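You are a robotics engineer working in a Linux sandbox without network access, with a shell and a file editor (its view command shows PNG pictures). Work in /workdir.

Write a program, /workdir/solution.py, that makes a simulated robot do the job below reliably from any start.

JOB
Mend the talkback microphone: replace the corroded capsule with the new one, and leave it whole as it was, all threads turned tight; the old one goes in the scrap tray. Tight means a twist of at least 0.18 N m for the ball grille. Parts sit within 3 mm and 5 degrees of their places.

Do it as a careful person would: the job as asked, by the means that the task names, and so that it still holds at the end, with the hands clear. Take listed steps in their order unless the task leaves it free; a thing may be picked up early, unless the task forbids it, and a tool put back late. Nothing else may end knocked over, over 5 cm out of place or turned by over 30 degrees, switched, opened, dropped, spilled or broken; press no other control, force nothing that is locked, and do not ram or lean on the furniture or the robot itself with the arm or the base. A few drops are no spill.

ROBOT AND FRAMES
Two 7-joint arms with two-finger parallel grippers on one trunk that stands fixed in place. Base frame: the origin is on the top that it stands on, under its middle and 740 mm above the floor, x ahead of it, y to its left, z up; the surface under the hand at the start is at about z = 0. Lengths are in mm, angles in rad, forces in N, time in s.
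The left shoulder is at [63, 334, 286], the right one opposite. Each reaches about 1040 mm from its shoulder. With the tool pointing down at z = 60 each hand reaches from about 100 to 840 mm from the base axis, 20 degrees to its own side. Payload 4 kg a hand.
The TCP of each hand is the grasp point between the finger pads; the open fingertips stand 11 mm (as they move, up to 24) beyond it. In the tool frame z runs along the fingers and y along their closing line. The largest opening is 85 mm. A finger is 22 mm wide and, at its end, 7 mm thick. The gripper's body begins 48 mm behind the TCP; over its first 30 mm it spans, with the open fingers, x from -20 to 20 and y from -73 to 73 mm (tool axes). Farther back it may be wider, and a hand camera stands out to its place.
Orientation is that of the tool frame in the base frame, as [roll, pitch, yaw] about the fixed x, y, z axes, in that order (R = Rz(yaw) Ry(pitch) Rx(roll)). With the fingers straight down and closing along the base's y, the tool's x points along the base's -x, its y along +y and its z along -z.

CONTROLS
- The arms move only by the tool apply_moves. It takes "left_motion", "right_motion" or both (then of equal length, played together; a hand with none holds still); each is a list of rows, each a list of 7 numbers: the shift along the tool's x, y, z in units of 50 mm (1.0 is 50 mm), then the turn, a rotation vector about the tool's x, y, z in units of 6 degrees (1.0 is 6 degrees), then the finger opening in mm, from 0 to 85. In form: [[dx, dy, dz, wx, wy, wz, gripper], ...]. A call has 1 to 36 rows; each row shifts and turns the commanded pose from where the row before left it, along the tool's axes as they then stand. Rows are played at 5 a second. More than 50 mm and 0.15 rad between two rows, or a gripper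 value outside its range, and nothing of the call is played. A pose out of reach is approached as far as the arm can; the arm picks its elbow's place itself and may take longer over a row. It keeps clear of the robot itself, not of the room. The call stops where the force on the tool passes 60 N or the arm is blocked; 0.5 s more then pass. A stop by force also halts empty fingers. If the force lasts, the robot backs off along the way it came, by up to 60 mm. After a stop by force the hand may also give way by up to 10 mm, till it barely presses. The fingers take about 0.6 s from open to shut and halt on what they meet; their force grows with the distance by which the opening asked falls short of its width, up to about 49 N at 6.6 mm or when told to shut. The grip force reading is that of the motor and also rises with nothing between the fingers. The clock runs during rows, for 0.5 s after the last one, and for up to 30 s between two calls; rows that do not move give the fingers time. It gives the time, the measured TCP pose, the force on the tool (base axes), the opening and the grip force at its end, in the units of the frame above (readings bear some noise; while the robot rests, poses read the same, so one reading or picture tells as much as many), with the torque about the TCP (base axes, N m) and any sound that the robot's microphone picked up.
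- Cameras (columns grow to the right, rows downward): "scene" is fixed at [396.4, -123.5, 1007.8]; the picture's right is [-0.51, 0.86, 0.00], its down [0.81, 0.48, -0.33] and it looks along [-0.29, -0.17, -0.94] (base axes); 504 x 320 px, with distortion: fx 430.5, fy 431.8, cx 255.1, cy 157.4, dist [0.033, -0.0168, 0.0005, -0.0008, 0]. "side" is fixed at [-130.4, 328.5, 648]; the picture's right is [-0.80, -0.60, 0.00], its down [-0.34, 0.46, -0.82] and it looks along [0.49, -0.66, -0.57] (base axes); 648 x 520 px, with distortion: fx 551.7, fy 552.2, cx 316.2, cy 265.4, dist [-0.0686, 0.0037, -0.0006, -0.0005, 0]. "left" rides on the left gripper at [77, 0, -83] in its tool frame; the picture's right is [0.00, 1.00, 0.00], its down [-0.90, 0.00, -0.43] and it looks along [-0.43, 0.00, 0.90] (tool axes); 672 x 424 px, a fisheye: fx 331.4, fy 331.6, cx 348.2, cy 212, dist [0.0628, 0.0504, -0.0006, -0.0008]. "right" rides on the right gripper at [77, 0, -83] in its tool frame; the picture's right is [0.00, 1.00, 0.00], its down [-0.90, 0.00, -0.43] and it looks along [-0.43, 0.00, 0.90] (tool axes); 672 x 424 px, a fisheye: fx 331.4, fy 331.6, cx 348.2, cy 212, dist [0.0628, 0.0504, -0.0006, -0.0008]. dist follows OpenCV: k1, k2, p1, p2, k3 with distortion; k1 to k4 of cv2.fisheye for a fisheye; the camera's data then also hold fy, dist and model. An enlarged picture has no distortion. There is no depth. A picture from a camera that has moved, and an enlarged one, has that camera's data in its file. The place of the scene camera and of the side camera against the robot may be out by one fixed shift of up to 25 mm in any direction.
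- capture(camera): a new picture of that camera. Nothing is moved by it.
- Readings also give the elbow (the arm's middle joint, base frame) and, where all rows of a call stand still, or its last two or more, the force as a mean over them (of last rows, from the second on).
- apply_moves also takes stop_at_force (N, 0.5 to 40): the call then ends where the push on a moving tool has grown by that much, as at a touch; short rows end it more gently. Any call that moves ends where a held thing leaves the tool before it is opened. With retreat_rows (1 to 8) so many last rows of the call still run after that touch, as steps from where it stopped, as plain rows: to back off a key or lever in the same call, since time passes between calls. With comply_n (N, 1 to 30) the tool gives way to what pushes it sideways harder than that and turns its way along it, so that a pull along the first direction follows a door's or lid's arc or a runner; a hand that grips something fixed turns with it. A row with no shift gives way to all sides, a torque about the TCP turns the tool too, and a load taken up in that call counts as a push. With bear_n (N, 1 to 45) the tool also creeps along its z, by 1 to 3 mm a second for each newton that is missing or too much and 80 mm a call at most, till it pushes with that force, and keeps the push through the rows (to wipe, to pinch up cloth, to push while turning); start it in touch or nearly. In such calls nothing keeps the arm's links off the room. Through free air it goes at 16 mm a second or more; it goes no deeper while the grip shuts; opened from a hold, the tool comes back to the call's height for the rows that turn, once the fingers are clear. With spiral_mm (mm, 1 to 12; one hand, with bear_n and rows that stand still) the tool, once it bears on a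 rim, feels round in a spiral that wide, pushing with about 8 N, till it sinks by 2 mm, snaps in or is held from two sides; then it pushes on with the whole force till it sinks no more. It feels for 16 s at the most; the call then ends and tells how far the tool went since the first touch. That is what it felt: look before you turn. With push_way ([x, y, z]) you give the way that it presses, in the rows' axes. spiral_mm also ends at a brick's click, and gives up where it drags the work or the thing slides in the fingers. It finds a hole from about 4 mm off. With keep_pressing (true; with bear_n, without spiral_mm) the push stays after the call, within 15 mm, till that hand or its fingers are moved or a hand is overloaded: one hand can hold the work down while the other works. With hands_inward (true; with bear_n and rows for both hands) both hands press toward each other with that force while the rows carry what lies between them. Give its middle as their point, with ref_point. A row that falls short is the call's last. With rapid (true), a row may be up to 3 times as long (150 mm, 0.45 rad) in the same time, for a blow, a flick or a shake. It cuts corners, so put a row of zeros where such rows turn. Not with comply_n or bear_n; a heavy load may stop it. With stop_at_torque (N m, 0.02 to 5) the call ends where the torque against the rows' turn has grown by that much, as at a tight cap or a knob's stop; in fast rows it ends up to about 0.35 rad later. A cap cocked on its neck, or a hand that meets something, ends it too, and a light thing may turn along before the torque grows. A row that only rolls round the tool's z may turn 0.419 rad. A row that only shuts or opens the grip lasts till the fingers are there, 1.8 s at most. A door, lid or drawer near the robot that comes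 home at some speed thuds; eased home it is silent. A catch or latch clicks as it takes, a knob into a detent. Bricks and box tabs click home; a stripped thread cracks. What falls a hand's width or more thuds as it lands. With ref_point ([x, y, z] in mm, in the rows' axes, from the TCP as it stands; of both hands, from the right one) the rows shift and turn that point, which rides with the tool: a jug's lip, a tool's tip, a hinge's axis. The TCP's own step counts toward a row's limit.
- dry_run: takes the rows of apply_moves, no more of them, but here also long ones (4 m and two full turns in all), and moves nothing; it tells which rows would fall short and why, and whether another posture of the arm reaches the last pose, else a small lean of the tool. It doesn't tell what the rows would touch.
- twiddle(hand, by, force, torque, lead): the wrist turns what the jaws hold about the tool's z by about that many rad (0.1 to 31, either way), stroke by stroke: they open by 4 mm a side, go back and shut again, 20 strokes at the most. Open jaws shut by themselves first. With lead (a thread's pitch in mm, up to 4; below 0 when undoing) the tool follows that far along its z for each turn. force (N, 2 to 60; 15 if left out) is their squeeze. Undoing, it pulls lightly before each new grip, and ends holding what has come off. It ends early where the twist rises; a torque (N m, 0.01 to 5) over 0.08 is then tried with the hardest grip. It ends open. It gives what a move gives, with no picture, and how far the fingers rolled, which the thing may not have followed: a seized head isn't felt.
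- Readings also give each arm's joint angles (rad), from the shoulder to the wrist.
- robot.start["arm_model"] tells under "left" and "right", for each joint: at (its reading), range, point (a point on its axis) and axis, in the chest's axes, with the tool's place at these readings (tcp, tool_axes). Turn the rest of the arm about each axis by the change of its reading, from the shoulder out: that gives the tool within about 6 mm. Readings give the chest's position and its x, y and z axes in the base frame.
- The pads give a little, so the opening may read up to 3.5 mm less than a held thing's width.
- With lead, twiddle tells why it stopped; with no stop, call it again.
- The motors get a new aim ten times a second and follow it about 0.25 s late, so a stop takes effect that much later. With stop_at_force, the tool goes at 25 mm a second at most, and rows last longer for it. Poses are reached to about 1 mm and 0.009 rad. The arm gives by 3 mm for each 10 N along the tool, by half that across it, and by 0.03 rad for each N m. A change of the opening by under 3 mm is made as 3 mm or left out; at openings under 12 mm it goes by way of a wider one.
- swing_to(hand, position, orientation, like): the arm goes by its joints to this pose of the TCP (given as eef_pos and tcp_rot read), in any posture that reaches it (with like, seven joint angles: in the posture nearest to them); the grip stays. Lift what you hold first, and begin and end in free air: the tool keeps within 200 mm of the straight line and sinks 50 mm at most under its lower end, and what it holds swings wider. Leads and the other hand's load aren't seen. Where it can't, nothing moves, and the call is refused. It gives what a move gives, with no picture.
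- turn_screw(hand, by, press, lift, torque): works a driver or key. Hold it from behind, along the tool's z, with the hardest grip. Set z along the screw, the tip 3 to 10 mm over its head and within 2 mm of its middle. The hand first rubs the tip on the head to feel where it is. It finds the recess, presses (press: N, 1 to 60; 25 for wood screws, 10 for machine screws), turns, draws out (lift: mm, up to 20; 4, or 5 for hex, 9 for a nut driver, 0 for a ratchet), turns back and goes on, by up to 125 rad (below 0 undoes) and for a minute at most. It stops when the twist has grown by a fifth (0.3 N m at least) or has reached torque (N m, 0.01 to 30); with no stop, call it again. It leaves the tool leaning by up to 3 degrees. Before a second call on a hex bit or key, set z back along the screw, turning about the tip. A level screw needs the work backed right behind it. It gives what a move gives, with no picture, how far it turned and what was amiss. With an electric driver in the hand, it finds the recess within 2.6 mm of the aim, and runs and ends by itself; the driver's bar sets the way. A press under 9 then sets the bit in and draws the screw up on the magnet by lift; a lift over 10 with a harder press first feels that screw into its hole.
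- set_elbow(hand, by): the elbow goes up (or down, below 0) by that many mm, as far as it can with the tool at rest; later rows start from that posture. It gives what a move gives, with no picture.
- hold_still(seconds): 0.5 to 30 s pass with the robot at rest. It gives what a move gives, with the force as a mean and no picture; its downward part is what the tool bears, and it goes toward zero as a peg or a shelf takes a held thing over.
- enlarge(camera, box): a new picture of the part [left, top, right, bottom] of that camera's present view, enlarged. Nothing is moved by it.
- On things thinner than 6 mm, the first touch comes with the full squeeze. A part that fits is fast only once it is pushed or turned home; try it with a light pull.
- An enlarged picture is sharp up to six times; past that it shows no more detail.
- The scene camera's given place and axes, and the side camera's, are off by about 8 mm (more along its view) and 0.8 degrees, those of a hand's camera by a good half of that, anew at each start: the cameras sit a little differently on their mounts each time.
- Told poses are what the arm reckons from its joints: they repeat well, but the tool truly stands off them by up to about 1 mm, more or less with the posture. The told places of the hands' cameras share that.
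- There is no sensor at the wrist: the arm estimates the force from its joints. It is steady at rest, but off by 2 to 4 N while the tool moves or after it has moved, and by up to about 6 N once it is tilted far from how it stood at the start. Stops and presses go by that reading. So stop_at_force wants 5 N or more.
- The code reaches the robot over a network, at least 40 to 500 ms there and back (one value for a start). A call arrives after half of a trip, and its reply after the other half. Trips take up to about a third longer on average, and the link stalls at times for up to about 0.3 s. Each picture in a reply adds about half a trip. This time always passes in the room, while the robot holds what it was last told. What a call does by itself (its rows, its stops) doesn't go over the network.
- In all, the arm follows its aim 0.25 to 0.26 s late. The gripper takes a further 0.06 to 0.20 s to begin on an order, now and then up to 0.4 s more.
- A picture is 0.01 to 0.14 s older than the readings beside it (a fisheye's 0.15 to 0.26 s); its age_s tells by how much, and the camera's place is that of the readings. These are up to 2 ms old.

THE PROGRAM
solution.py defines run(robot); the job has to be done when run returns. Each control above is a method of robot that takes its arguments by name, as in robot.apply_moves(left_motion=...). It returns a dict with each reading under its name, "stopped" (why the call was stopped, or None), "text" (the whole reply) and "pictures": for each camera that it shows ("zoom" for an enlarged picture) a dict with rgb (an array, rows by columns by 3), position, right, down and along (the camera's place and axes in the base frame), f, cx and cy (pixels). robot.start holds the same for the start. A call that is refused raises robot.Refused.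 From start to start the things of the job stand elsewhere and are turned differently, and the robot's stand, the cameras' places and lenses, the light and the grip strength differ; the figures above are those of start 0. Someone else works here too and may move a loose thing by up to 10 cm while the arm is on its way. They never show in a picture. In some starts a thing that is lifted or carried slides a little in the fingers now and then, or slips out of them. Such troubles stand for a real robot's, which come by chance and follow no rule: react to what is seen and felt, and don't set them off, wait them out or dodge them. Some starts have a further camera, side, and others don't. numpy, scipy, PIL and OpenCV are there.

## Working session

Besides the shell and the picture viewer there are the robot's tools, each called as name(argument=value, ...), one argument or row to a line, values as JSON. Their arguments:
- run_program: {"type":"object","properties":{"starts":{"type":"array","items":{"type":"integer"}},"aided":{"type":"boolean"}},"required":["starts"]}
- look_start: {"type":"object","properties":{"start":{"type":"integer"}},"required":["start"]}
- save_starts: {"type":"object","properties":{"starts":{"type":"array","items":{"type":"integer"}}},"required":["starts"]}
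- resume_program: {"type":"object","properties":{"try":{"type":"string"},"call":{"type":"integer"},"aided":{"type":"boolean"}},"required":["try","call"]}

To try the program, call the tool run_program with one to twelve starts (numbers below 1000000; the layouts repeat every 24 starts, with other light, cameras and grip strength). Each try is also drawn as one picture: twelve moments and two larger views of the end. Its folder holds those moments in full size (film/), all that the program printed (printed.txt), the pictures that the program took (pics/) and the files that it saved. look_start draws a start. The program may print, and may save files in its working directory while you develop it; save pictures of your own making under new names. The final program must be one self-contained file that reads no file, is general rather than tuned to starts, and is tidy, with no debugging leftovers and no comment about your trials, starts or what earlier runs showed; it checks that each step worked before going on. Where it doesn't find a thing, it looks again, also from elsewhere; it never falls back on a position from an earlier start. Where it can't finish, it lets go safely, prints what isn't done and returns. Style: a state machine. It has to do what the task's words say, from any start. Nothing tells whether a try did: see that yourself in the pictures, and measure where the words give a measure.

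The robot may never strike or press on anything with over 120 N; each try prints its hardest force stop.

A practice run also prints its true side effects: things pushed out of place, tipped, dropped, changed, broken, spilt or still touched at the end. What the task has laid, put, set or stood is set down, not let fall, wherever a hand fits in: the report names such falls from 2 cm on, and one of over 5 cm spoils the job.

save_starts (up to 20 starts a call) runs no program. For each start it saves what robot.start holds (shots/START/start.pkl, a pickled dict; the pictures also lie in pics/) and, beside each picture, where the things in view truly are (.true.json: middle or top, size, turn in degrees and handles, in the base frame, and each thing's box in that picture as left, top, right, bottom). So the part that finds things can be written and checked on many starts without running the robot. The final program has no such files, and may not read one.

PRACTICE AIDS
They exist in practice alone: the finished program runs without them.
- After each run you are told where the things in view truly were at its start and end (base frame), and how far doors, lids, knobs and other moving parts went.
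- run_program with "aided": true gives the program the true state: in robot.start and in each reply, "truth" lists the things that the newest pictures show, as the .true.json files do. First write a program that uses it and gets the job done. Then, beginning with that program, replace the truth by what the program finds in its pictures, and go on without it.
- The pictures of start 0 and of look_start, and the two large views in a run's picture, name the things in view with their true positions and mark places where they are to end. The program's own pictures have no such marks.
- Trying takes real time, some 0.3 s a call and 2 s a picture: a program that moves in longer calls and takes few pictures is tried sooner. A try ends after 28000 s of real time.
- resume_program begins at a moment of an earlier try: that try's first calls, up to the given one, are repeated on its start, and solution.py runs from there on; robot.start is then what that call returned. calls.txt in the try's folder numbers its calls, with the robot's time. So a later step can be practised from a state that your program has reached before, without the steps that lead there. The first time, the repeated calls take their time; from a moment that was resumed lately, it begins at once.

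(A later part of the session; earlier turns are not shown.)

```bash
cd /workdir && cat src/25_things.py src/30_arm.py
```

```text
# ---------------------------------------------------------------- the loose parts and the bench

class Part:
    """A part that gets carried. Its axis runs from the top (dome, face) to the foot."""

    def __init__(self, name, shade, shade_span):
        self.name, self.shade, self.shade_span = name, shade, shade_span
        self.pose = None  # x, y, z of its middle, yaw and tilt of its axis; None while unknown
        self.end_on = False  # whether the fingers are to close along its axis
        self.cramped = False  # whether they are to open but little and may grip off its middle

    @property
    def middle(self):
        return self.pose[:3]

    @property
    def axis(self):
        return heading(*self.pose[3:])

    @property
    def standing(self):
        return abs(self.axis[2]) > 0.7

    @property
    def upright(self):
        return self.axis[2] < -0.9

    @property
    def width(self):
        return self.LENGTH if self.end_on else self.WIDTH

    @property
    def opening(self):
        return self.width + (6 if self.cramped else self.PLAY)

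    def put(self, middle, axis):
        self.pose = np.append(middle, bearing(axis))

    def balls(self, middle, axis):
        return np.array([[*(middle + along * axis), radius] for along, radius in self.SHAPE])

    def nearby(self, span):
        """Guesses for the part as it lies, shifted by a little."""
        return grid(*square(self.pose, span, 1.5), *self.pose[2:, None])

    def measure(self, views, guesses, spread=None, tries=2, least=0.42):
        """Take the pose that fits the views best, if it fits well enough."""
        pose, score = fit(views, self.outline, guesses, self.REACH, spread or self.SPREAD, tries)
        if score > least:
            self.pose = pose
        return score > least

    def grasps(self, pitches):
        """Tool poses that grip it, with the fingertips just clear of what it rests on."""
        yaws = math.atan2(*self.axis[1::-1]) + YAWS + self.end_on * math.pi / 2
        yaws = yaws if self.standing or self.ROUND else yaws[::12]
        rolls, offsets = np.radians((0, -10, 10)), (-13, -8, -4, 0, 4, 8, 13) if self.cramped else 0
        yaw, pitch, roll, offset = grid(yaws, np.radians(pitches), rolls, offsets).T
        rot = Rotation.from_euler("ZYX", np.column_stack([yaw, -pitch, roll])).as_matrix() @ DOWN
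        reach = finger_reach(self.width)
        tips = grid((-11, 11), (-self.width / 2 - 9, self.width / 2 + 9), [reach])
        lowest = self.middle[2] - self.rest(self.axis) + 1.5 - (tips @ rot[:, 2].T).min(0)
        toward_top = UP if self.standing else -self.axis
        point = self.middle + (0 if self.end_on else self.GRIP_OFF) * toward_top
        back = np.maximum((point[2] - lowest) / rot[:, 2, 2], self.DEPTH)
        point = point + offset[:, None] * heading(yaw)
        keep = (back < reach - 4) & (apart(point, self.middle) < 9)
        pos = point - back[:, None] * rot[:, :, 2]
        return pos[keep], rot[keep], (pitch ** 2 + 4 * np.abs(roll) + np.abs(offset) / 8)[keep]


class Capsule(Part):
    WIDTH, LENGTH, PLAY, DEPTH, GRIP_OFF, SIZE = 22.5, CAPSULE_H, 17.0, 8.0, 6.0, 13.0
    SHAPE = ((-6, 12.5), (2, 12), (10, 6.5))
    REACH, SPREAD, ROUND = 2.0, (5, 5, 0.01, 0.2, 0.001), False

    def __init__(self, name, shade, shade_span, on_wood, in_tray):
        super().__init__(name, shade, shade_span)
        self.outline = self.on_wood = on_wood
        self.sketch = self.in_tray = in_tray

    @staticmethod
    def rest(axis):
        """The height of its middle over what it rests on."""
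        return CAPSULE_H / 2 if abs(axis[2]) > 0.7 else CAPSULE_R

    @staticmethod
    def guesses(xs, ys, floors):
        return np.concatenate([
            grid(xs, ys, floors + CAPSULE_R, YAWS, [0]),
            grid(xs, ys, floors + CAPSULE_H / 2, [0], [-math.pi / 2, math.pi / 2])])

    def discover(self, views, near, span, floors):
        self.outline = self.in_tray if TRAY_FLOOR in floors else self.on_wood
        return self.measure(views, self.guesses(*square(near, span, 2), floors), tries=5)


class Grille(Part):
    WIDTH, PLAY, DEPTH, GRIP_OFF, SIZE = 52.0, 23.0, 6.0, 0.0, 26.0
    SHAPE = ((0, 27), (9, 20))
    REACH, SPREAD, ROUND = 3.0, (5, 5, 0.01, 0.001, 0.001), True
    outline, sketch = staticmethod(grille_outline), staticmethod(ball_outline)

    @staticmethod
    def rest(axis):
        return COLLAR_FOOT if axis[2] < -0.7 else BAND_R

    @staticmethod
    def guesses(xs, ys, floors):
        return grid(xs, ys, floors + COLLAR_FOOT, [0], [-math.pi / 2])

    def discover(self, views, near, span, floors):
        """Find the ball first, and then which way up it is."""
        near, _ = fit(views, ball_outline, self.guesses(*square(near, span, 2), floors),
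                      self.REACH, self.SPREAD, 2)
        if self.measure(views, self.guesses(*square(near, 9, 1.5), floors), least=0.78):
            return True
        yaw, rise = grid(YAWS, np.radians(np.arange(-15, 90, 15))).T
        axes = heading(yaw) * np.cos(rise)[:, None] + np.outer(np.sin(rise), UP)
        guesses = np.concatenate([grid(*square(near, 10, 2.5), floors + BAND_R, *angles[:, None])
                                  for angles in bearing(axes)])
        return self.measure(views, guesses, (5, 5, 0.01, 0.1, 0.1), tries=8)

    def grasps(self, pitches):
        """A fallen grille is best gripped so that setting it down turns it a quarter upright."""
        pos, rot, cost = super().grasps(pitches)
        _, across, along = (self.axis @ rot).T
        quarters = np.round(np.arccos(np.clip(along, -1, 1)) / (math.pi / 2) + 0.03)
        askew = np.minimum(np.abs(across), 0.4)
        return pos, rot, cost + 6 * quarters + 40 * askew + 5 * (1 - along)


@dataclass
class Hold:
    """A part in the fingers: its middle and axis in the tool frame, the opening that frees it."""
    part: Part
    middle: np.ndarray
    axis: np.ndarray
    opening: float

    @classmethod
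    def of(cls, part, pos, rot):
        """The hold that a grip at this pose gives; the fingers centre the part between them."""
        axis = part.axis @ rot * ([0, 1, 0] if part.end_on else [1, 0, 1]) + [0, 0, 1e-9]
        return cls(part, (part.middle - pos) @ rot * [1, 0, 1], unit(axis), part.opening)

    def orientation(self, upright=False):
        """The tool's orientation with the part upright, or else resting as it best can."""
        pitch = math.atan2(self.axis[0], self.axis[2])
        if not upright:
            pitch -= round(pitch / (math.pi / 2)) * math.pi / 2
        return DOWN @ turn(np.eye(3)[1], -pitch)


class Bench:
    """What is known of the things on the bench."""

    def __init__(self):
        self.mic = self.tray = self.leaflet = None
        self.grille = Grille("ball grille", (-0.14, -0.29, -0.3, 1.9), (0.1, 0.14, 3.0, 0.9))
        self.old = Capsule("corroded capsule", (0.2, 0, -0.65, 1.2), (0.22, 0.14, 0.35, 1.5),
                           *(capsule_outline(tint, -2 * RED, plain=True) for tint in (RUST, DULL)))
        self.new = Capsule("new capsule", (0, 0.35, -0.1, 2.1), (0.17, 0.3, 1.0, 1.0),
                           *[capsule_outline(GOLD, -GOLD, plain=False)] * 2)
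        self.mic_top = self.grille.balls(BALL_Z * UP, -UP)
        self.views = []

    @staticmethod
    def area(step):
        return np.arange(-100, 520, step), np.arange(-900, 900, step)

    def search(self, outline, guesses, reach, spread):
        """The best fit in any one of the wide views, if it is good enough."""
        place, score = max((fit([view], outline, guesses, reach, spread, 3) for view in self.views),
                           key=lambda result: result[1])
        return place if score > 0.55 else None

    def find_mic(self):
        place = self.search(base_outline, grid(*self.area(8)), 6, 10)
        require(place is not None, "the microphone is not in sight")
        self.mic = at_height(place, 0)

    def find_leaflet(self):
        guesses = grid(*self.area(12), np.radians(np.arange(-40, 41, 4)))
        self.leaflet = self.search(leaflet_outline, guesses, 9, [10, 20, 0.1])
        require(self.leaflet is not None, "the leaflet is not in sight")

    def update(self, views):
        """Take in new wide views, and where they show the tray."""
        self.views = views
        tray = self.search(tray_outline, grid(*self.area(12), YAWS[:12]), 9, [10, 10, 0.3])
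        self.tray = self.tray if tray is None else tray
        require(self.tray is not None, "the scrap tray is not in sight")

    def in_tray(self, point):
        return block(self.tray, self.tray[2], TRAY_SIZE)(at_height(point, -50)) < -3

    def floors(self, point):
        """The heights at which a thing may rest here."""
        if apart(point, self.mic) < BOSS_R:
            return np.array([BOSS_Z])
        return np.array([TRAY_FLOOR] if self.in_tray(point) else [0.0, CLUTTER_H])

    def shades(self, view, height):
        """A map of how far redness, yellowness, brightness and busyness exceed those of wood."""
        xs, ys = self.area(CELL)
        cells = at_height(grid(xs, ys), height).reshape(len(xs), len(ys), 3)
        shades = view.sample(cells) @ [[1, 0, 0, 0], [-1, 1, 1, 0], [0, -1, 0, 0], [0, 0, 0, 1]]
        shades[leaflet_and_beyond(self.leaflet)(cells) < -5] = np.nan
        return cells, shades - np.nanmedian(shades[apart(cells, view.eye) < 350], axis=0)

    def sightings(self, part):
        """Where the wide views may show the part, by colour and outline; the likeliest first."""
        found = []
        for view in self.views:
            cells, shades = self.shades(view, part.SIZE)
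            alike = np.nan_to_num(np.exp(-(((shades - part.shade) / part.shade_span) ** 2).sum(-1)))
            alike = cv2.GaussianBlur(alike, (0, 0), part.SIZE / CELL / 2)
            for _ in range(20):
                near, share = cells[alike == alike.max()][0], alike.max()
                guesses = part.guesses(*square(near, part.SIZE, 3), self.floors(near)[:1])
                scores = agreement([view], part.sketch, guesses, 2.5)
                found.append((scores.max() + share / 2, guesses[scores.argmax(), :3]))
                alike[apart(cells, near) < 2 * part.SIZE] = 0
        return [place for _, place in sorted(found, key=lambda sighting: -sighting[0])]

    def clutter(self, known):
        """Whatever no view shows as bare wood, apart from the known things, as a low obstacle."""
        bare = False
        for view in self.views:
            cells, shades = self.shades(view, CLUTTER_H / 2)
            bare |= (np.abs(shades[..., :3]) < [0.14, 0.22, 1.2]).all(-1)
        bare |= np.min([thing(cells) for thing in known], axis=0) < 5
        bare = cv2.morphologyEx(np.uint8(bare), cv2.MORPH_CLOSE, np.ones((3, 3)))
        bare = cv2.morphologyEx(bare, cv2.MORPH_OPEN, np.ones((7, 7)))
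        outside, inside = (cv2.distanceTransform(mask, cv2.DIST_L2, 5) for mask in (bare, 1 - bare))
        gaps = CELL * (outside - inside)

        def distance(p):
            where = np.moveaxis(p - cells[0, 0], -1, 0)[:2] / CELL
            return np.maximum(map_coordinates(gaps, where, order=1), p[..., 2] - CLUTTER_H)
        return distance

    def obstacles(self, target=None):
        """All that a hand has to keep clear of, but for the part or the "mic" that it goes for."""
        things = [leaflet_and_beyond(self.leaflet), pillar(self.mic, BASE_R + 2, BASE_H + 3),
                  pillar(self.mic, 21, BOSS_Z - 8)]
        if target != "mic":
            things += [pillar(self.mic, BOSS_R, BOSS_Z),
                       beads(self.mic_top + [*self.mic, 0])] if len(self.mic_top) else []
        known = [*things, block(self.tray, self.tray[2], TRAY_SIZE)]
        for part in (self.grille, self.old, self.new):
            if part.pose is not None and part.middle[2] < BOSS_Z:
                balls = part.balls(part.middle, part.axis) + [0, 0, 0, 3]
                known.append(beads(np.column_stack([at_height(balls, CLUTTER_H / 2), balls[:, 3]])))
                things += [] if part is target else [beads(balls)]
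        tray = block(self.tray, self.tray[2], TRAY_SIZE, hollow=True)
        return [*things, tray, self.clutter(known)]

    def free_spots(self, part, columns):
        """Bare places for the part, and how poor each is; a round one stays off the rear edge."""
        spots = at_height(grid(*self.area(20)), 0)
        spots = spots[(spots[:, 0] > 80) & (apart(spots, self.mic) < 420) & ~self.in_tray(spots)]
        room = np.min([thing(spots + z * UP) for thing in self.obstacles() for z in (-90, 12)], 0)
        cramped = np.min([thing(spots + 100 * UP) for thing in [*columns, *TRUNK]], axis=0)
        cost = 150 / np.clip(room, 1, 80) + 300 / np.clip(cramped, 1, 150)
        if part.ROUND:
            cost += apart(spots, self.tray) / 200 + np.abs(spots[:, 0] - self.mic[0] - 70) / 80
        else:
            cost += apart(spots, self.mic) / 200
        chosen = []
        for _ in range(20):
            chosen.append(np.argmin(cost + 99 * (apart(spots[:, None], spots[chosen]) < 25).any(1)))
        return spots[chosen], cost[chosen]


# ---------------------------------------------------------------- one arm

@dataclass
class Approach:
    """A way to a pose: the posture to swing to, from which the tool goes straight."""
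    score: float
    arm: "Arm"
    index: int
    posture: np.ndarray
    start: np.ndarray
    pos: np.ndarray
    rot: np.ndarray


def ranked(ways):
    return sorted(ways, key=lambda way: way.score)


class Arm:
    """One arm: its readings, its camera, its straight moves and its planned swings."""

    def __init__(self, robot, name, readings):
        self.robot, self.name, self.readings = robot, name, readings
        self.kin = Kinematics(robot.start["arm_model"][name], np.array(readings["chest position"]))
        self.side = np.sign(self.kin.shoulder[1])
        self.lens = robot.start["pictures"][name]
        self.lens_pose = self.pos, self.rot
        self.swung_to = self.rot
        self.mount, self.lean = np.zeros(6), np.zeros(3)
        self.opening = min(self.width, OPEN)
        self.hold = self.other = self.way_out = None
        self.parked = self.calibrated = False
        self.sounds = ""
        self.rng = np.random.default_rng(0)

    def read(self, key):
        return np.array(self.readings[f"{self.name}_{key}"], float)

    @property
    def pos(self):
        return self.read("eef_pos")

    @property
    def rot(self):
        return Rotation.from_euler("xyz", self.read("tcp_rot")).as_matrix()

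    @property
    def posture(self):
        return self.read("joint angles")

    @property
    def wrist(self):
        """How far the hand has rolled about its own axis since it was last swung."""
        return Rotation.from_matrix(self.swung_to.T @ self.rot).as_rotvec()[2]

    @property
    def width(self):
        return float(self.read("gripper_width"))

    def call(self, control, **arguments):
        reply = getattr(self.robot, control)(**arguments)
        self.readings.update(reply)
        self.sounds += str(reply.get("heard", ""))
        require(self.hold is None or self.holding(), f"the {self.name} hand has lost its load")
        return reply

    def holding(self):
        return self.hold is not None and self.width > 0.8 * self.hold.part.WIDTH

    # The camera.

    def look(self):
        self.call("hold_still", seconds=0.5)
        return View(self.call("capture", camera=self.name)["pictures"][self.name], self.mount)

    def zoom(self, point, size):
        """An enlarged view of so many mm round a point."""
        self.call("hold_still", seconds=0.5)
        lens, (pos, rot) = View(self.lens, self.mount), self.lens_pose
        seen = pos + rot @ (self.rot.T @ (point - self.pos))
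        half = max(28, size / 2 * self.lens["f"] / np.linalg.norm(seen - lens.eye))
        middle, limit = np.array(lens.project(seen)), self.lens["rgb"].shape[1::-1]
        box = np.clip([middle - half, middle + half], 0, limit).astype(int)
        if np.diff(box, axis=0).min() < 20:
            return self.look()
        reply = self.call("enlarge", camera=self.name, box=box.ravel().tolist())
        return View(reply["pictures"]["zoom"], self.mount)

    # Straight moves.

    def play(self, rows, **guards):
        """Play rows of shifts (mm) and turns (rad); give the reason if they were stopped."""
        rows = [[*row, self.opening] for row in (rows / ROW_UNITS).tolist()]
        for first in range(0, len(rows), 36):
            motion = {f"{self.name}_motion": rows[first:first + 36]}
            stopped = self.call("apply_moves", **motion, **guards)["stopped"]
            if stopped:
                return stopped
        return None

    def line(self, shift, twist=np.zeros(3), step=30.0):
        """The rows for a shift in base axes and a turn in tool axes."""
        count = math.ceil(max(1, np.linalg.norm(shift) / step, np.linalg.norm(twist) / 0.12))
        axes = self.rot @ Rotation.from_rotvec(np.outer(range(count), twist / count)).as_matrix()
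        return np.column_stack([shift @ axes, np.tile(twist, (count, 1))]) / count

    def glide(self, pos, rot=None, step=30.0, **guards):
        """Go straight to a pose; fingers that come off what they leaned on only pause the move."""
        for _ in range(2):
            twist = Rotation.from_matrix(np.eye(3) if rot is None else self.rot.T @ rot).as_rotvec()
            stopped = self.play(self.line(pos - self.pos, twist, step), **guards)
            if "left the tool" not in str(stopped):
                break
        require(not stopped, f"the {self.name} arm was stopped: {stopped}")

    def creep(self, pos, rot=None):
        """Go slowly into a tight place, and stop at anything in the way."""
        self.glide(pos, rot, step=5, stop_at_force=12)

    def settle(self, pos, rot=None):
        """Make up for what a move fell short by."""
        for _ in range(5):
            self.glide(pos, rot)
            if np.linalg.norm(pos - self.pos) < 0.5:
                break

    def lift(self, by, step=20.0):
        self.glide(self.pos + by * UP, step=step)

    def roll(self, wrist, lead=0.0):
        """Roll the hand, and follow a thread of this lead; give the twist against the turn."""
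        angle = wrist - self.wrist
        count = max(1, math.ceil(abs(angle) / 0.3))
        stopped = self.play(np.tile([0, 0, lead / math.tau, 0, 0, 1], (count, 1)) * angle / count)
        require(not stopped, f"the {self.name} hand was stopped as it rolled: {stopped}")
        return self.read("torque")[2] * np.sign(angle)

    def touch_down(self, reach):
        """Sink slowly until something is felt; tell whether it was."""
        return bool(self.play(self.line(-reach * UP, step=1.2), stop_at_force=6))

    def nudge(self, up):
        """Ask for a small step up or down; give the upward force on the hand after it."""
        self.play(np.vstack([self.line(up * UP, step=1.0), np.zeros((2, 6))]))
        return self.read("mean force")[2]

    def grip(self, opening):
        self.opening = opening
        self.play(np.zeros((2, 6)))
        return self.width

    def clasp(self, part):
        """Shut the fingers, and check by their width that they have the part."""
        require(abs(self.grip(SHUT) - part.width) < 3, f"the fingers missed the {part.name}")

    def take(self, part):
        self.hold, part.pose = Hold.of(part, self.pos, self.rot), None

    def release(self):
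        hold, self.hold = self.hold, None
        hold.part.put(self.pos + self.rot @ hold.middle, self.rot @ hold.axis)
        self.grip(hold.opening)

    def withdraw(self):
        """Go back to where the last straight approach began."""
        way_out, self.way_out = self.way_out, None
        if way_out is not None:
            self.glide(way_out, step=15)

    # Planned swings.

    def hand(self, opening=None):
        balls = hand_balls(self.width if opening is None else opening)
        if self.hold is None:
            return balls
        return np.concatenate([balls, self.hold.part.balls(self.hold.middle, self.hold.axis)])

    def body(self):
        """This arm as an obstacle for the other one."""
        middles, radii = self.kin.balls(self.posture[None], self.hand())
        return beads(np.column_stack([middles[0], radii])[radii > 7])

    def gaps(self, postures, hand, obstacles):
        """How far each posture stays from the obstacles, the trunk and the arm itself."""
        middles, radii = self.kin.balls(postures, hand)
        points = self.kin.forward(postures)[0]
        own = [self.kin.column, rod(points[:, 1:2], points[:, 3:4], 50)]
        fixed = [*obstacles, *TRUNK, self.other.kin.column, bench_top]
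        return np.minimum(clearance(middles, radii, fixed),
                          clearance(middles[:, 9:], radii[9:], own))

    def approaches(self, start, pos, rot, obstacles, hand, cost=0.0):
        """Rank the ways of going straight from the starts to the poses, the best first."""
        start, pos = np.broadcast_arrays(start, pos + np.zeros((len(rot), 3)))
        stations = [pos + (start - pos) * share for share in (0, 0.15, 0.4, 0.7, 1)]
        room = np.min([clearance(place_balls(hand, p, rot), hand[:, 3], [*obstacles, *TRUNK])
                       for p in stations], axis=0)
        cost = cost + 12 / (2 + np.clip(room, 0, 30))
        roomy = np.flatnonzero(room > 0)
        roomy = roomy[np.argsort(cost[roomy])[:400]]
        index, q, swivel = self.kin.postures(pos[roomy], rot[roomy])
        index = roomy[index]
        effort = np.abs(q - self.posture).sum(1) * (0.4 if self.hold else 0.15)
        score = cost[index] + 0.5 * swivel ** 2 + effort
        best = np.argsort(score + 0.3 / self.kin.slack(q))[:1500]
        index, q, score = index[best], q[best], score[best]
        slack, gap = np.full(len(q), 0.5), np.full(len(q), 40.0)
        for station in stations[::2] if len(q) else []:
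            q, reached = self.kin.follow(q, station[index], rot[index])
            slack = np.minimum(slack, self.kin.slack(q) * reached)
            gap = np.minimum(gap, self.gaps(q, hand[hand[:, 2] < -65], obstacles))
        good = np.flatnonzero((slack > 0.06) & (gap > 8))
        score = score[good] + 0.15 / slack[good] + 15 / gap[good]
        return [Approach(s, self, index[k], q[k], start[index[k]], pos[index[k]], rot[index[k]])
                for s, k in sorted(zip(score, good))]

    def travel(self, way, obstacles):
        """Swing to the start of an approach along a free path; tell whether it got there."""
        hand, obstacles = self.hand(), [*obstacles, self.other.body()]
        ends, self.way_out = np.array([self.posture, way.posture]), None
        end_gaps = self.gaps(ends, hand, obstacles)
        if end_gaps[1] < 0:
            return False

        rearmost = min(60, self.pos[0], way.start[0]) - 20 if self.hold else -math.inf

        def free(postures):
            """Whether the arm has room, and keeps what it carries over the bench."""
            away = np.abs(postures[:, None] - ends).max(-1)
            needed = np.minimum((end_gaps - 3 + 60 * away).min(1), 25)
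            return ((self.gaps(postures, hand, obstacles) > needed)
                    & (self.kin.forward(postures)[2][:, 0] > rearmost))

        path = find_path(*ends, free, self.kin.low + 0.05, self.kin.high - 0.05, self.rng) or []
        for a, b in zip(path, path[1:]):
            stops = np.linspace(a, b, 1 + math.ceil(np.abs(a - b).max() / 1.2))[1:]
            for q, pos, rot in zip(stops, *self.kin.forward(stops)[2:]):
                angles = Rotation.from_matrix(rot).as_euler("xyz")
                try:
                    stopped = self.call("swing_to", hand=self.name, position=pos.tolist(),
                                        orientation=angles.tolist(), like=q.tolist())["stopped"]
                except self.robot.Refused:
                    return False
                self.parked = False
                require(not stopped, f"the {self.name} arm was stopped on its way: {stopped}")
        self.way_out, self.swung_to = way.start if path else None, self.rot
        return bool(path)
```

```bash
cd /workdir && cat src/12_view.py src/14_shapes.py src/20_kin.py; sed -n 248,268p src/50_job.py
```

```text
# ---------------------------------------------------------------- pictures and outlines

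# A tint weighs the logarithms of red, green, blue and of how busy the picture is. It is scaled
# so that what it names stands out from the usual background by one or more.
TEAL, GREY = np.array([-2.0, 0, 2, 0]), np.array([-4.0, 0, 4, 0])
GOLD, RED = np.array([0.0, 5, -5, 0]), np.array([3.0, -3, 0, 0])
DARK, MESH = np.array([-1.0, -1, 0, 0]), np.array([0.0, 0, 0, 1])
RUST, DULL = np.array([3.0, -4, 0, 0.2]), np.array([-3.0, 0, 0, 0.2])


class View:
    """A picture and its camera, set right by the error of the mount (shift and turn)."""

    def __init__(self, picture, mount):
        self.picture = picture
        told = np.array([picture["right"], picture["down"], picture["along"]])
        self.eye = picture["position"] + mount[:3] @ told
        self.axes = Rotation.from_rotvec(mount[3:]).as_matrix() @ told
        colours = np.log(cv2.GaussianBlur(np.float32(picture["rgb"]), (0, 0), 0.8) + 12)
        slope = np.linalg.norm(np.dstack(np.gradient(colours, axis=(0, 1))), axis=2)
        self.colours = np.dstack([colours, np.log(cv2.GaussianBlur(slope, (0, 0), 1.0) + 0.01)])

    def project(self, points):
        picture = self.picture
        x, y, z = np.moveaxis((points - self.eye) @ self.axes.T, -1, 0)
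        if picture.get("model") == "fisheye":
            off = np.hypot(x, y) + 1e-9
            angle = np.minimum(np.arctan2(off, z), 1.4)
            scale = angle * np.polyval([*picture["dist"][::-1], 1], angle ** 2) / off
        else:
            scale = 1 / np.maximum(z, 1)
        return (picture["cx"] + picture["f"] * x * scale,
                picture["cy"] + picture.get("fy", picture["f"]) * y * scale)

    def sample(self, points):
        """The log colours that the points show; NaN outside the picture."""
        u, v = (np.float32(c).reshape(len(points), -1) for c in self.project(points))
        colours = cv2.remap(self.colours, u, v, cv2.INTER_LINEAR, borderValue=(np.nan,) * 4)
        return colours.reshape(*points.shape[:-1], 4)


def edge(points, tangents, inside, eye, tint):
    """A piece of outline: its points, their outward normals as seen from the eye, their tints."""
    normals = unit(np.cross(tangents, eye - points))
    normals *= np.sign(dot(normals, points - inside[:, None]))
    return points, normals, np.broadcast_to(tint, (*points.shape[:2], 4))


def where_seen(parts, seen):
    """The pieces without a tint at the points that are hidden."""
    return [(points, normals, tints * seen(points)) for points, normals, tints in parts]


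def arc(middle, first, second, radius, angles):
    cos, sin = np.cos(angles)[:, None], np.sin(angles)[:, None]
    first, second = first[:, None], second[:, None]
    return middle[:, None] + radius * (cos * first + sin * second), cos * second - sin * first


def ring(middle, normal, radius, eye, tint, count=72, aside=0.0):
    """A circle with the tint within it or, given a way aside, on that side of it."""
    first = unit(np.cross(normal + 0 * middle, [0.6, 0.8, 0.013]))
    angles = np.arange(count) * math.tau / count
    circle = arc(middle, first, np.cross(normal, first), radius, angles)
    return [edge(*circle, middle + aside, eye, tint)]


def ball(middle, radius, eye, tint):
    line = eye - middle
    share = radius ** 2 / dot(line, line)
    seen_radius = radius * np.sqrt(1 - share)
    return ring(middle + share * line, unit(line), seen_radius[:, None], eye, tint)


def segment(start, end, inside, eye, tint, count):
    line = (end - start)[:, None]
    points = start[:, None] + np.linspace(0.1, 0.9, count)[:, None] * line
    return edge(points, line, inside, eye, tint)


def barrel(start, end, radius, eye, tint, count, whole=False):
    """A cylinder's two straight edges and two half rims: round its side, or round the whole."""
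    middle, line = (start + end) / 2, end - start
    side = unit(np.cross(line, eye - middle))
    front = unit(np.cross(side, line))
    angles = np.linspace(0.3, math.pi - 0.3, count)
    parts = [segment(start + s * side, end + s * side, middle, eye, tint, count)
             for s in (-radius, radius)]
    for rim in (start, end):
        facing = dot(eye - rim, rim - middle) > 0
        bow = np.where(facing & whole, -front, front)
        parts.append(edge(*arc(rim, side, bow, radius, angles), middle + radius * bow, eye, tint))
    return parts


def trace(view, outline, guesses):
    return [np.concatenate(part, 1) for part in zip(*outline(guesses, view))]


def agreement(views, outline, guesses, reach):
    """For each guess, the share of its outline that the pictures bear out within reach."""
    scores = []
    for view in views:
        for batch in np.array_split(guesses, 1 + len(guesses) // 2000):
            points, normals, tints = trace(view, outline, batch)
            step = view.sample(points - reach * normals) - view.sample(points + reach * normals)
            votes = np.nan_to_num(np.clip((step * tints).sum(-1), -1, 1))
            scores.append(votes.sum(1) / tints.any(-1).sum(1))
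    return np.concatenate(scores).reshape(len(views), -1).mean(0)


def refine(views, outline, guess, reach, spread):
    """Draw the outline onto the nearest edges; spread is how far each value may be off."""
    best, spread = guess, np.broadcast_to(spread, guess.shape)
    for width in np.geomspace(reach, min(reach / 2, 0.8), 7):
        offsets, rows = np.linspace(-1.25, 1.25, 41) * width, []
        varied = np.vstack([best, best + np.diag(spread) / 1e3])
        for view in views:
            points, normals, tints = trace(view, outline, varied)
            profile = view.sample(points[0, :, None] + offsets[:, None] * normals[0, :, None])
            sums = np.cumsum((profile * tints[0, :, None]).sum(-1), 1)
            step = np.nan_to_num(2 * sums[:, 4:-4] - sums[:, :-8] - sums[:, 8:]) / 4
            peak = np.maximum(step - 0.7 * step.max(1, keepdims=True), 0) ** 2 + 1e-12
            gaps = peak @ (offsets[4:-4] + offsets[21] / 2) / peak.sum(1)
            slopes = 1e3 * ((points[1:] - points[0]) * normals[0]).sum(-1)
            rows.append(np.vstack([gaps, np.clip(step.max(1), 0, 1) ** 2, slopes]))
        gaps, trust, *slopes = np.hstack(rows)
        slopes, change = np.array(slopes), np.zeros(len(best))
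        for scale in width / np.array([1, 2, 4, 6, 6]):
            weighted = slopes * trust / (scale ** 2 + (gaps - change @ slopes) ** 2)
            change = np.linalg.solve(weighted @ slopes.T + np.eye(len(best)),
                                     weighted @ gaps + (guess - best) / spread)
        best = best + change * spread
    return best


def peaks(views, outline, guesses, reach, count):
    """The best guesses that differ from each other in place or direction, the best first."""
    scores, found = agreement(views, outline, guesses, reach), []
    for _ in range(count):
        found.append(guesses[np.argmax(scores)])
        turned = np.abs(guesses - found[-1])[:, 3:].sum(1)
        scores[apart(guesses, found[-1]) + 40 * turned < 5 * reach] = -1
    return found


def fit(views, outline, guesses, reach, spread, count=1):
    """Refine the best guesses; give the best result and how well the pictures bear it out."""
    results = np.array([refine(views, outline, guess, 1.5 * reach, spread)
                        for guess in peaks(views, outline, guesses, reach, count)])
    scores = agreement(views, outline, results, reach / 2)
    return results[np.argmax(scores)], scores.max()


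# ---------------------------------------------------------------- the outlines of the things
# Each takes many guesses, one to a row, and the view in which they are to be drawn.

def base_outline(guess, view):
    """x, y of the microphone."""
    return ring(at_height(guess, BASE_H), UP, BASE_R, view.eye, TEAL)


def tray_outline(guess, view):
    """x, y, yaw."""
    middle, parts = at_height(guess, 0), []
    for quarter in range(4):
        out = heading(guess[:, 2] + quarter * math.pi / 2)
        wall = middle + out * (TRAY_SIZE[quarter % 2] / 2 - TRAY_WALL)
        hidden = dot(view.eye - wall, out) < 0
        top, half = hidden * TRAY_SIZE[2] * UP, np.cross(UP, out) * TRAY_SIZE[1 - quarter % 2] / 2
        parts.append(segment(wall + top - half, wall + top + half, middle + top, view.eye, RED, 8))
    return parts


def leaflet_outline(guess, view):
    """x, y of the middle of its lower edge, and the way in which it leans."""
    foot, back = at_height(guess, 0), heading(guess[:, 2])
    half = np.cross(UP, back) * LEAFLET_W / 2
    rise = (UP + back * math.tan(LEAFLET_LEAN)) * LEAFLET_H / 3
    lines = ((foot - half, foot + half, 24), (foot - half, foot - half + rise, 6),
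             (foot + half, foot + half + rise, 6))
    return [segment(start, end, foot + rise, view.eye, GREY, count) for start, end, count in lines]


def ball_outline(guess, view):
    """x, y, z of the middle of the grille's ball, whichever way up that is."""
    return ball(guess[:, :3], BALL_R, view.eye, MESH)


def grille_outline(guess, view):
    """x, y, z of the middle of its ball; yaw and tilt of its axis."""
    middle, axis, eye = guess[:, :3], heading(guess[:, 3], guess[:, 4]), view.eye

    def circle(depth, radius, tint, side):
        return ring(middle + depth * axis, axis, radius, eye, tint, 48, side * BALL_R * axis)

    def facing(points, depth=0.0):
        return dot(unit(eye - points), unit(points - (middle + depth * axis)[:, None]))

    def from_below(points):
        return dot(unit(eye - points), axis[:, None])

    def meshed(points):
        depth = dot(points - middle[:, None], axis[:, None])
        belt = (depth > BAND_FOOT) & (depth < COLLAR_TOP) & (from_below(points) > -0.5)
        return (depth < BAND_TOP) | belt

    return (where_seen(ball_outline(guess, view), meshed)
            + where_seen(circle(BAND_TOP, BAND_R, MESH, -1), lambda p: facing(p) > 0)
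            + where_seen(circle(BAND_FOOT, BAND_R, MESH, 1),
                         lambda p: (facing(p) > 0) & (from_below(p) > -0.5))
            + where_seen(circle(COLLAR_TOP, COLLAR_R, MESH, -9),
                         lambda p: (facing(p) > 0.3) & (facing(p, COLLAR_TOP) > 0.15))
            + where_seen(circle(COLLAR_FOOT, MOUTH_R, DARK, 0), lambda p: from_below(p) > 0.15))


def socket_outline(guess, view):
    """x, y, z of its mouth."""
    return ring(guess, UP, SOCKET_R, view.eye, DARK)


def capsule_outline(tint, face_tint, plain):
    """x, y, z of its middle; yaw and tilt of its axis. A plain one has the tint all over."""
    def outline(guess, view):
        axis, eye = heading(guess[:, 3], guess[:, 4]), view.eye
        face, shoulder, tip = (guess[:, :3] + (depth - CAPSULE_H / 2) * axis
                               for depth in (FACE_OVER_RIM, BODY_H, CAPSULE_H))

        def past_body(points):
            sight, out = eye - points, points - shoulder[:, None]
            rise = np.minimum(dot(sight, axis[:, None]), -1e-6)
            crossing = out - sight * dot(out, axis[:, None]) / rise
            return dot(crossing, crossing) > (CAPSULE_R + 1) ** 2

        stub = barrel(shoulder, tip, STUB_R, eye, DARK, 6)
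        return (barrel(face, shoulder, CAPSULE_R, eye, tint, 10, plain)
                + where_seen(stub[:2] + stub[3:], past_body)
                + where_seen(ring(face, axis, FACE_R, eye, face_tint, 24),
                             lambda points: dot(unit(points - eye), axis[:, None]) > 0.25))
    return outline


def face_outline(origin=np.zeros(3), axes=np.eye(3)):
    """x, y, z of the new capsule's face; yaw and tilt of its axis; all in the given frame."""
    def outline(guess, view):
        face, axis = origin + guess[:, :3] @ axes.T, heading(guess[:, 3], guess[:, 4]) @ axes.T
        return (ring(face, axis, FACE_R, view.eye, -GOLD)
                + ring(face + FACE_OVER_RIM * axis, axis, RIM_R, view.eye, -DARK))
    return outline


def mount_outline(guess, view):
    """x, y of the whole microphone; how far its ball seems aside; the camera mount's error."""
    eye = view.eye + guess[:, 4:7] @ view.axes
    back = view.axes.T @ Rotation.from_rotvec(-guess[:, 7:]).as_matrix() @ view.axes
    parts = (ring(at_height(guess, BASE_H), UP, BASE_R, eye[0], TEAL)
             + ball(at_height(guess[:, :2] + guess[:, 2:4], BALL_Z), BALL_R, eye[0], MESH))
    return [(view.eye + (points - eye[:, None]) @ back, normals @ back, tints)
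            for points, normals, tints in parts]


# ---------------------------------------------------------------- arms and the space round them


def finger_reach(opening):
    """How far the fingertips stand beyond the TCP at this opening."""
    return math.sqrt(57.5 ** 2 - (opening / 2 - 5.7) ** 2) - 33.0


def hand_balls(opening):
    """The hand, as balls (x, y, z, radius) in the tool frame."""
    y, tip = opening / 2, finger_reach(opening)
    finger = [(8, y + 3.5, tip - 3.5, 4), (0, y + 3.5, tip - 3.5, 4), (7, y + 5, tip - 12, 6),
              (5, y + 7, tip - 23, 8), (5, y + 9, tip - 35, 10), (8, y + 19, tip - 50, 13),
              (8, (y + 72) / 2, tip / 2 - 60, 13), (8, 54, -74, 13), (0, 24, -68, 21)]
    balls = {(sx * x, sy * y, z, r) for x, y, z, r in finger for sx in (-1, 1) for sy in (-1, 1)}
    rest = [(0, 0, -95, 40), (0, 0, -130, 42), (0, 0, -170, 47), (0, 0, -215, 47), (0, 0, -260, 50),
            (55, 0, -98, 16), (84, 0, -97, 27), (58, 24, -160, 28), (58, -24, -160, 28)]
    return np.array(sorted(balls) + rest, float)


def spun(balls):
    """The balls that cover a hand at any roll."""
    return np.concatenate([np.column_stack([balls[:, :3] @ rot, balls[:, 3]])
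                           for rot in turn(UP, YAWS[::3])])


class Kinematics:
    """Forward and inverse kinematics of one arm, for many postures at once."""

    def __init__(self, model, chest):
        axes, points = unit(np.array(model["axis"], float)), np.array(model["point"]) + chest
        rot, shift = np.eye(3), np.zeros(3)
        self.axes, self.points = np.zeros((7, 3)), np.zeros((7, 3))
        for i in range(7):
            self.axes[i], self.points[i] = rot @ axes[i], rot @ points[i] + shift
            back = turn(axes[i], -model["at"][i])
            shift, rot = shift + rot @ (points[i] - back @ points[i]), rot @ back
        self.tcp = rot @ (np.array(model["tcp"]) + chest) + shift
        self.tool = Rotation.from_matrix(rot @ np.array(model["tool_axes"]).T).as_matrix()
        self.low, self.high = np.array(model["range"], float).T
        self.shoulder = at_height(self.points[0], self.points[1, 2])
        self.column = pillar(self.shoulder, 52, self.shoulder[2] + 50)
        self.upper, self.fore, self.hand = np.diff([*self.points[1::2, 2], self.tcp[2]])

    def forward(self, q):
        """Joint points, joint axes, TCP and tool axes for postures q (n by 7)."""
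        rot, shift = np.broadcast_to(np.eye(3), (len(q), 3, 3)), np.zeros((len(q), 3))
        points, axes = [], []
        for i in range(7):
            points.append(rot @ self.points[i] + shift)
            axes.append(rot @ self.axes[i])
            rot = rot @ turn(self.axes[i], q[:, i])
            shift = points[-1] - rot @ self.points[i]
        return np.stack(points, 1), np.stack(axes, 1), rot @ self.tcp + shift, rot @ self.tool

    def follow(self, q, pos, rot, steps=5):
        """The postures nearest to q that reach the poses, and whether they do."""
        for step in range(steps + 1):
            points, axes, tcp, tool = self.forward(q)
            twist = Rotation.from_matrix(rot @ tool.transpose(0, 2, 1)).as_rotvec()
            error = np.concatenate([(pos - tcp) / 300, twist], 1)
            if step == steps:
                return q, np.abs(error).max(1) < 3e-3
            jac = np.concatenate([np.cross(axes, tcp[:, None] - points) / 300, axes], 2)
            gram = jac.transpose(0, 2, 1) @ jac + 1e-3 * np.eye(6)
            q = q + np.clip((jac @ np.linalg.solve(gram, error[..., None]))[..., 0], -0.4, 0.4)

    def postures(self, pos, rot):
        """Postures for many poses: the index of the pose, the posture, the elbow's swivel."""
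        swivels = np.radians(np.arange(-100, 101, 20))
        line = pos - self.hand * rot[:, :, 2] - self.shoulder
        span = np.linalg.norm(line, axis=1)
        bend = (span ** 2 - self.upper ** 2 - self.fore ** 2) / (2 * self.upper * self.fore)
        index = np.repeat(np.flatnonzero(np.abs(bend) < 0.99), len(swivels))
        swivel = np.resize(swivels, len(index))
        line, span, bend = line[index], span[index, None], np.arccos(bend[index])
        along = line / span
        side = unit(np.cross(UP, along) + [1e-9, 0, 0])
        out = np.cos(swivel)[:, None] * np.cross(along, side) + np.sin(swivel)[:, None] * side
        run = (self.upper ** 2 - self.fore ** 2 + span ** 2) / (2 * span)
        upper = unit(run * along + np.sqrt(self.upper ** 2 - run ** 2) * out)
        hinge = unit(np.cross(upper, line))
        elbow = np.stack([np.cross(hinge, upper), hinge, upper], 2)
        wrist = (elbow @ turn(np.eye(3)[1], bend)).transpose(0, 2, 1) @ rot[index] @ self.tool.T

        def euler(m, sign):
            return np.stack([np.arctan2(sign * m[:, 1, 2], sign * m[:, 0, 2]),
                             sign * np.arccos(np.clip(m[:, 2, 2], -1, 1)),
                             np.arctan2(sign * m[:, 2, 1], -sign * m[:, 2, 0])], 1)

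        q = np.concatenate([np.column_stack([euler(elbow, a), bend, euler(wrist, b)])
                            for a in (1, -1) for b in (1, -1)]) * np.sign(self.axes.sum(1))
        keep = self.slack(q) > 0.05
        return np.tile(index, 4)[keep], q[keep], np.tile(swivel, 4)[keep]

    def slack(self, q):
        """The least distance of any joint from the end of its range."""
        return np.minimum(q - self.low, self.high - q).min(-1)

    def balls(self, q, hand):
        """Middles (n by k by 3) and radii of the balls that cover the arm and the hand."""
        points, _, tcp, tool = self.forward(q)
        shoulder, elbow, wrist = points[:, 1], points[:, 3], points[:, 5]
        links = [shoulder + (elbow - shoulder) * t for t in (0.25, 0.45, 0.65, 0.83, 1.0)]
        links += [elbow + (wrist - elbow) * t for t in (0.2, 0.4, 0.6, 0.8, 1.0)]
        radii = [60, 52, 52, 62, 72, 60, 48, 44, 52, 58]
        middles = np.concatenate([np.stack(links, 1), place_balls(hand, tcp, tool)], 1)
        return middles, np.concatenate([radii, hand[:, 3]])


def place_balls(hand, pos, rot):
    return pos[:, None] + hand[:, :3] @ rot.transpose(0, 2, 1)


def pillar(middle, radius, top):
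    """An obstacle is a function from points to their distance from it. This one is upright."""
    def distance(p):
        side = np.hypot(p[..., 0] - middle[0], p[..., 1] - middle[1]) - radius
        return np.maximum(side, p[..., 2] - top)
    return distance


def block(middle, yaw, size, hollow=False):
    def distance(p):
        local = np.abs((p - at_height(middle, 0)) @ turn(UP, yaw))
        side = (local[..., :2] - np.array(size[:2]) / 2).max(-1)
        return np.maximum(np.abs(side + 2) - 4 if hollow else side, p[..., 2] - size[2])
    return distance


def rod(start, end, radius):
    start, line = np.array(start, float), np.subtract(end, start)

    def distance(p):
        share = np.clip(((p - start) * line).sum(-1) / (line * line).sum(-1), 0, 1)
        return np.linalg.norm(p - start - share[..., None] * line, axis=-1) - radius
    return distance


def beads(balls):
    def distance(p):
        return (cdist(p.reshape(-1, 3), balls[:, :3]) - balls[:, 3]).min(-1).reshape(p.shape[:-1])
    return distance


def leaflet_and_beyond(place):
    """The leaning leaflet (x, y, yaw of its lower edge) and the workbench behind it."""
    def distance(p):
        x, y, z = np.moveaxis((p - at_height(place, 0)) @ turn(UP, place[2]), -1, 0)
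        face = z * math.sin(LEAFLET_LEAN) - x * math.cos(LEAFLET_LEAN)
        sheet = np.maximum(np.maximum(face, np.abs(y) - LEAFLET_W / 2), z - LEAFLET_H)
        bench = np.maximum(LEAFLET_D - 25 - x, z - 190)
        return np.minimum(np.minimum(sheet, bench), np.maximum(LEAFLET_D + 110 - x, z - 620))
    return distance


def bench_top(p):
    return p[..., 2]


def unexplored(p):
    """Where anything may stand before the bench has been looked at."""
    x, z = p[..., 0], p[..., 2]
    return np.min([z - 200, np.maximum(280 - x, z - 300), np.maximum(610 - x, z - 600)], axis=0)


TRUNK = [pillar((0, 0), 55, 100), block((-18, 0), 0, (195, 56, 130)),
         rod((-17, 0, 120), (-190, 0, 800), 30)]


def clearance(middles, radii, obstacles):
    """The least gap between each set of balls and the obstacles."""
    return np.min([(obstacle(middles) - radii).min(-1) for obstacle in obstacles], axis=0)


def find_path(start, goal, free, low, high, rng):
    """A short chain of postures between two, found by growing two trees toward each other."""
    def passable(a, b):
        return free(np.linspace(a, b, 3 + int(np.abs(a - b).max() / 0.03))).all()

    def grow(tree, target):
        """Extend the tree toward the target as far as the way is free."""
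        near = min(tree, key=lambda chain: np.abs(chain[-1] - target).sum())
        steps = np.linspace(near[-1], target, 3 + int(np.abs(near[-1] - target).max() / 0.03))
        count = np.argmin(np.append(free(steps), False))
        if count < len(steps):
            count -= 2
        if count > 2:
            tree.append(near + [steps[count - 1]])
        return tree[-1], count == len(steps)

    if passable(start, goal):
        return [start, goal]
    trees = [[[start]], [[goal]]]
    for attempt in range(300):
        mine, other = trees[attempt % 2], trees[1 - attempt % 2]
        middle = start + (goal - start) * rng.random()
        chain, _ = grow(mine, np.clip(middle + rng.normal(0, 0.3 + attempt / 200, 7), low, high))
        rest, joined = grow(other, chain[-1])
        if joined:
            path = (chain + rest[-2::-1])[::1 - 2 * (attempt % 2)]
            for _ in range(40):
                if len(path) > 2:
                    i, j = sorted(rng.choice(len(path) - 1, 2, replace=False))
                    a, b = (path[k] + (path[k + 1] - path[k]) * rng.random() for k in (i, j))
                    if passable(a, b):
                        path = path[:i + 1] + [a, b] + path[j + 1:]
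            short = [start]
            while len(path) > 1:
                last = next((k for k in range(len(path) - 1, 1, -1)
                             if passable(path[0], path[k])), 1)
                path = path[last:]
                short.append(path[0])
            return short
    return None
            bench.update([View(picture, arm.mount) for picture in wide])
            bench.leaflet = refine(bench.views, leaflet_outline, bench.leaflet, 14, [10, 20, 0.05])
        return State.INSPECT

    def inspect(self):
        """See where the microphone stands and what is on it, and choose the next step by that."""
        bench, grille = self.bench, self.bench.grille
        arm = self.over_mic(self.arms, 235, BALL_Z)
        wide, bases, tops = [], [], []
        for wrist in (-1.5, 1.5):
            arm.roll(wrist)
            arm.glide(bench.mic + 235 * UP)
            wide.append(arm.look())
            bases.append(arm.zoom(bench.mic + BASE_H * UP, 155))
            tops.append(arm.zoom(bench.mic + BALL_Z * UP, 85))
        bench.update(wide)
        if not self.see_base(bases):
            bench.find_mic()
            return State.INSPECT
        xs, ys = square(bench.mic, 6, 1.5)
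        if grille.pose is None or grille.middle[2] > BOSS_Z:
```

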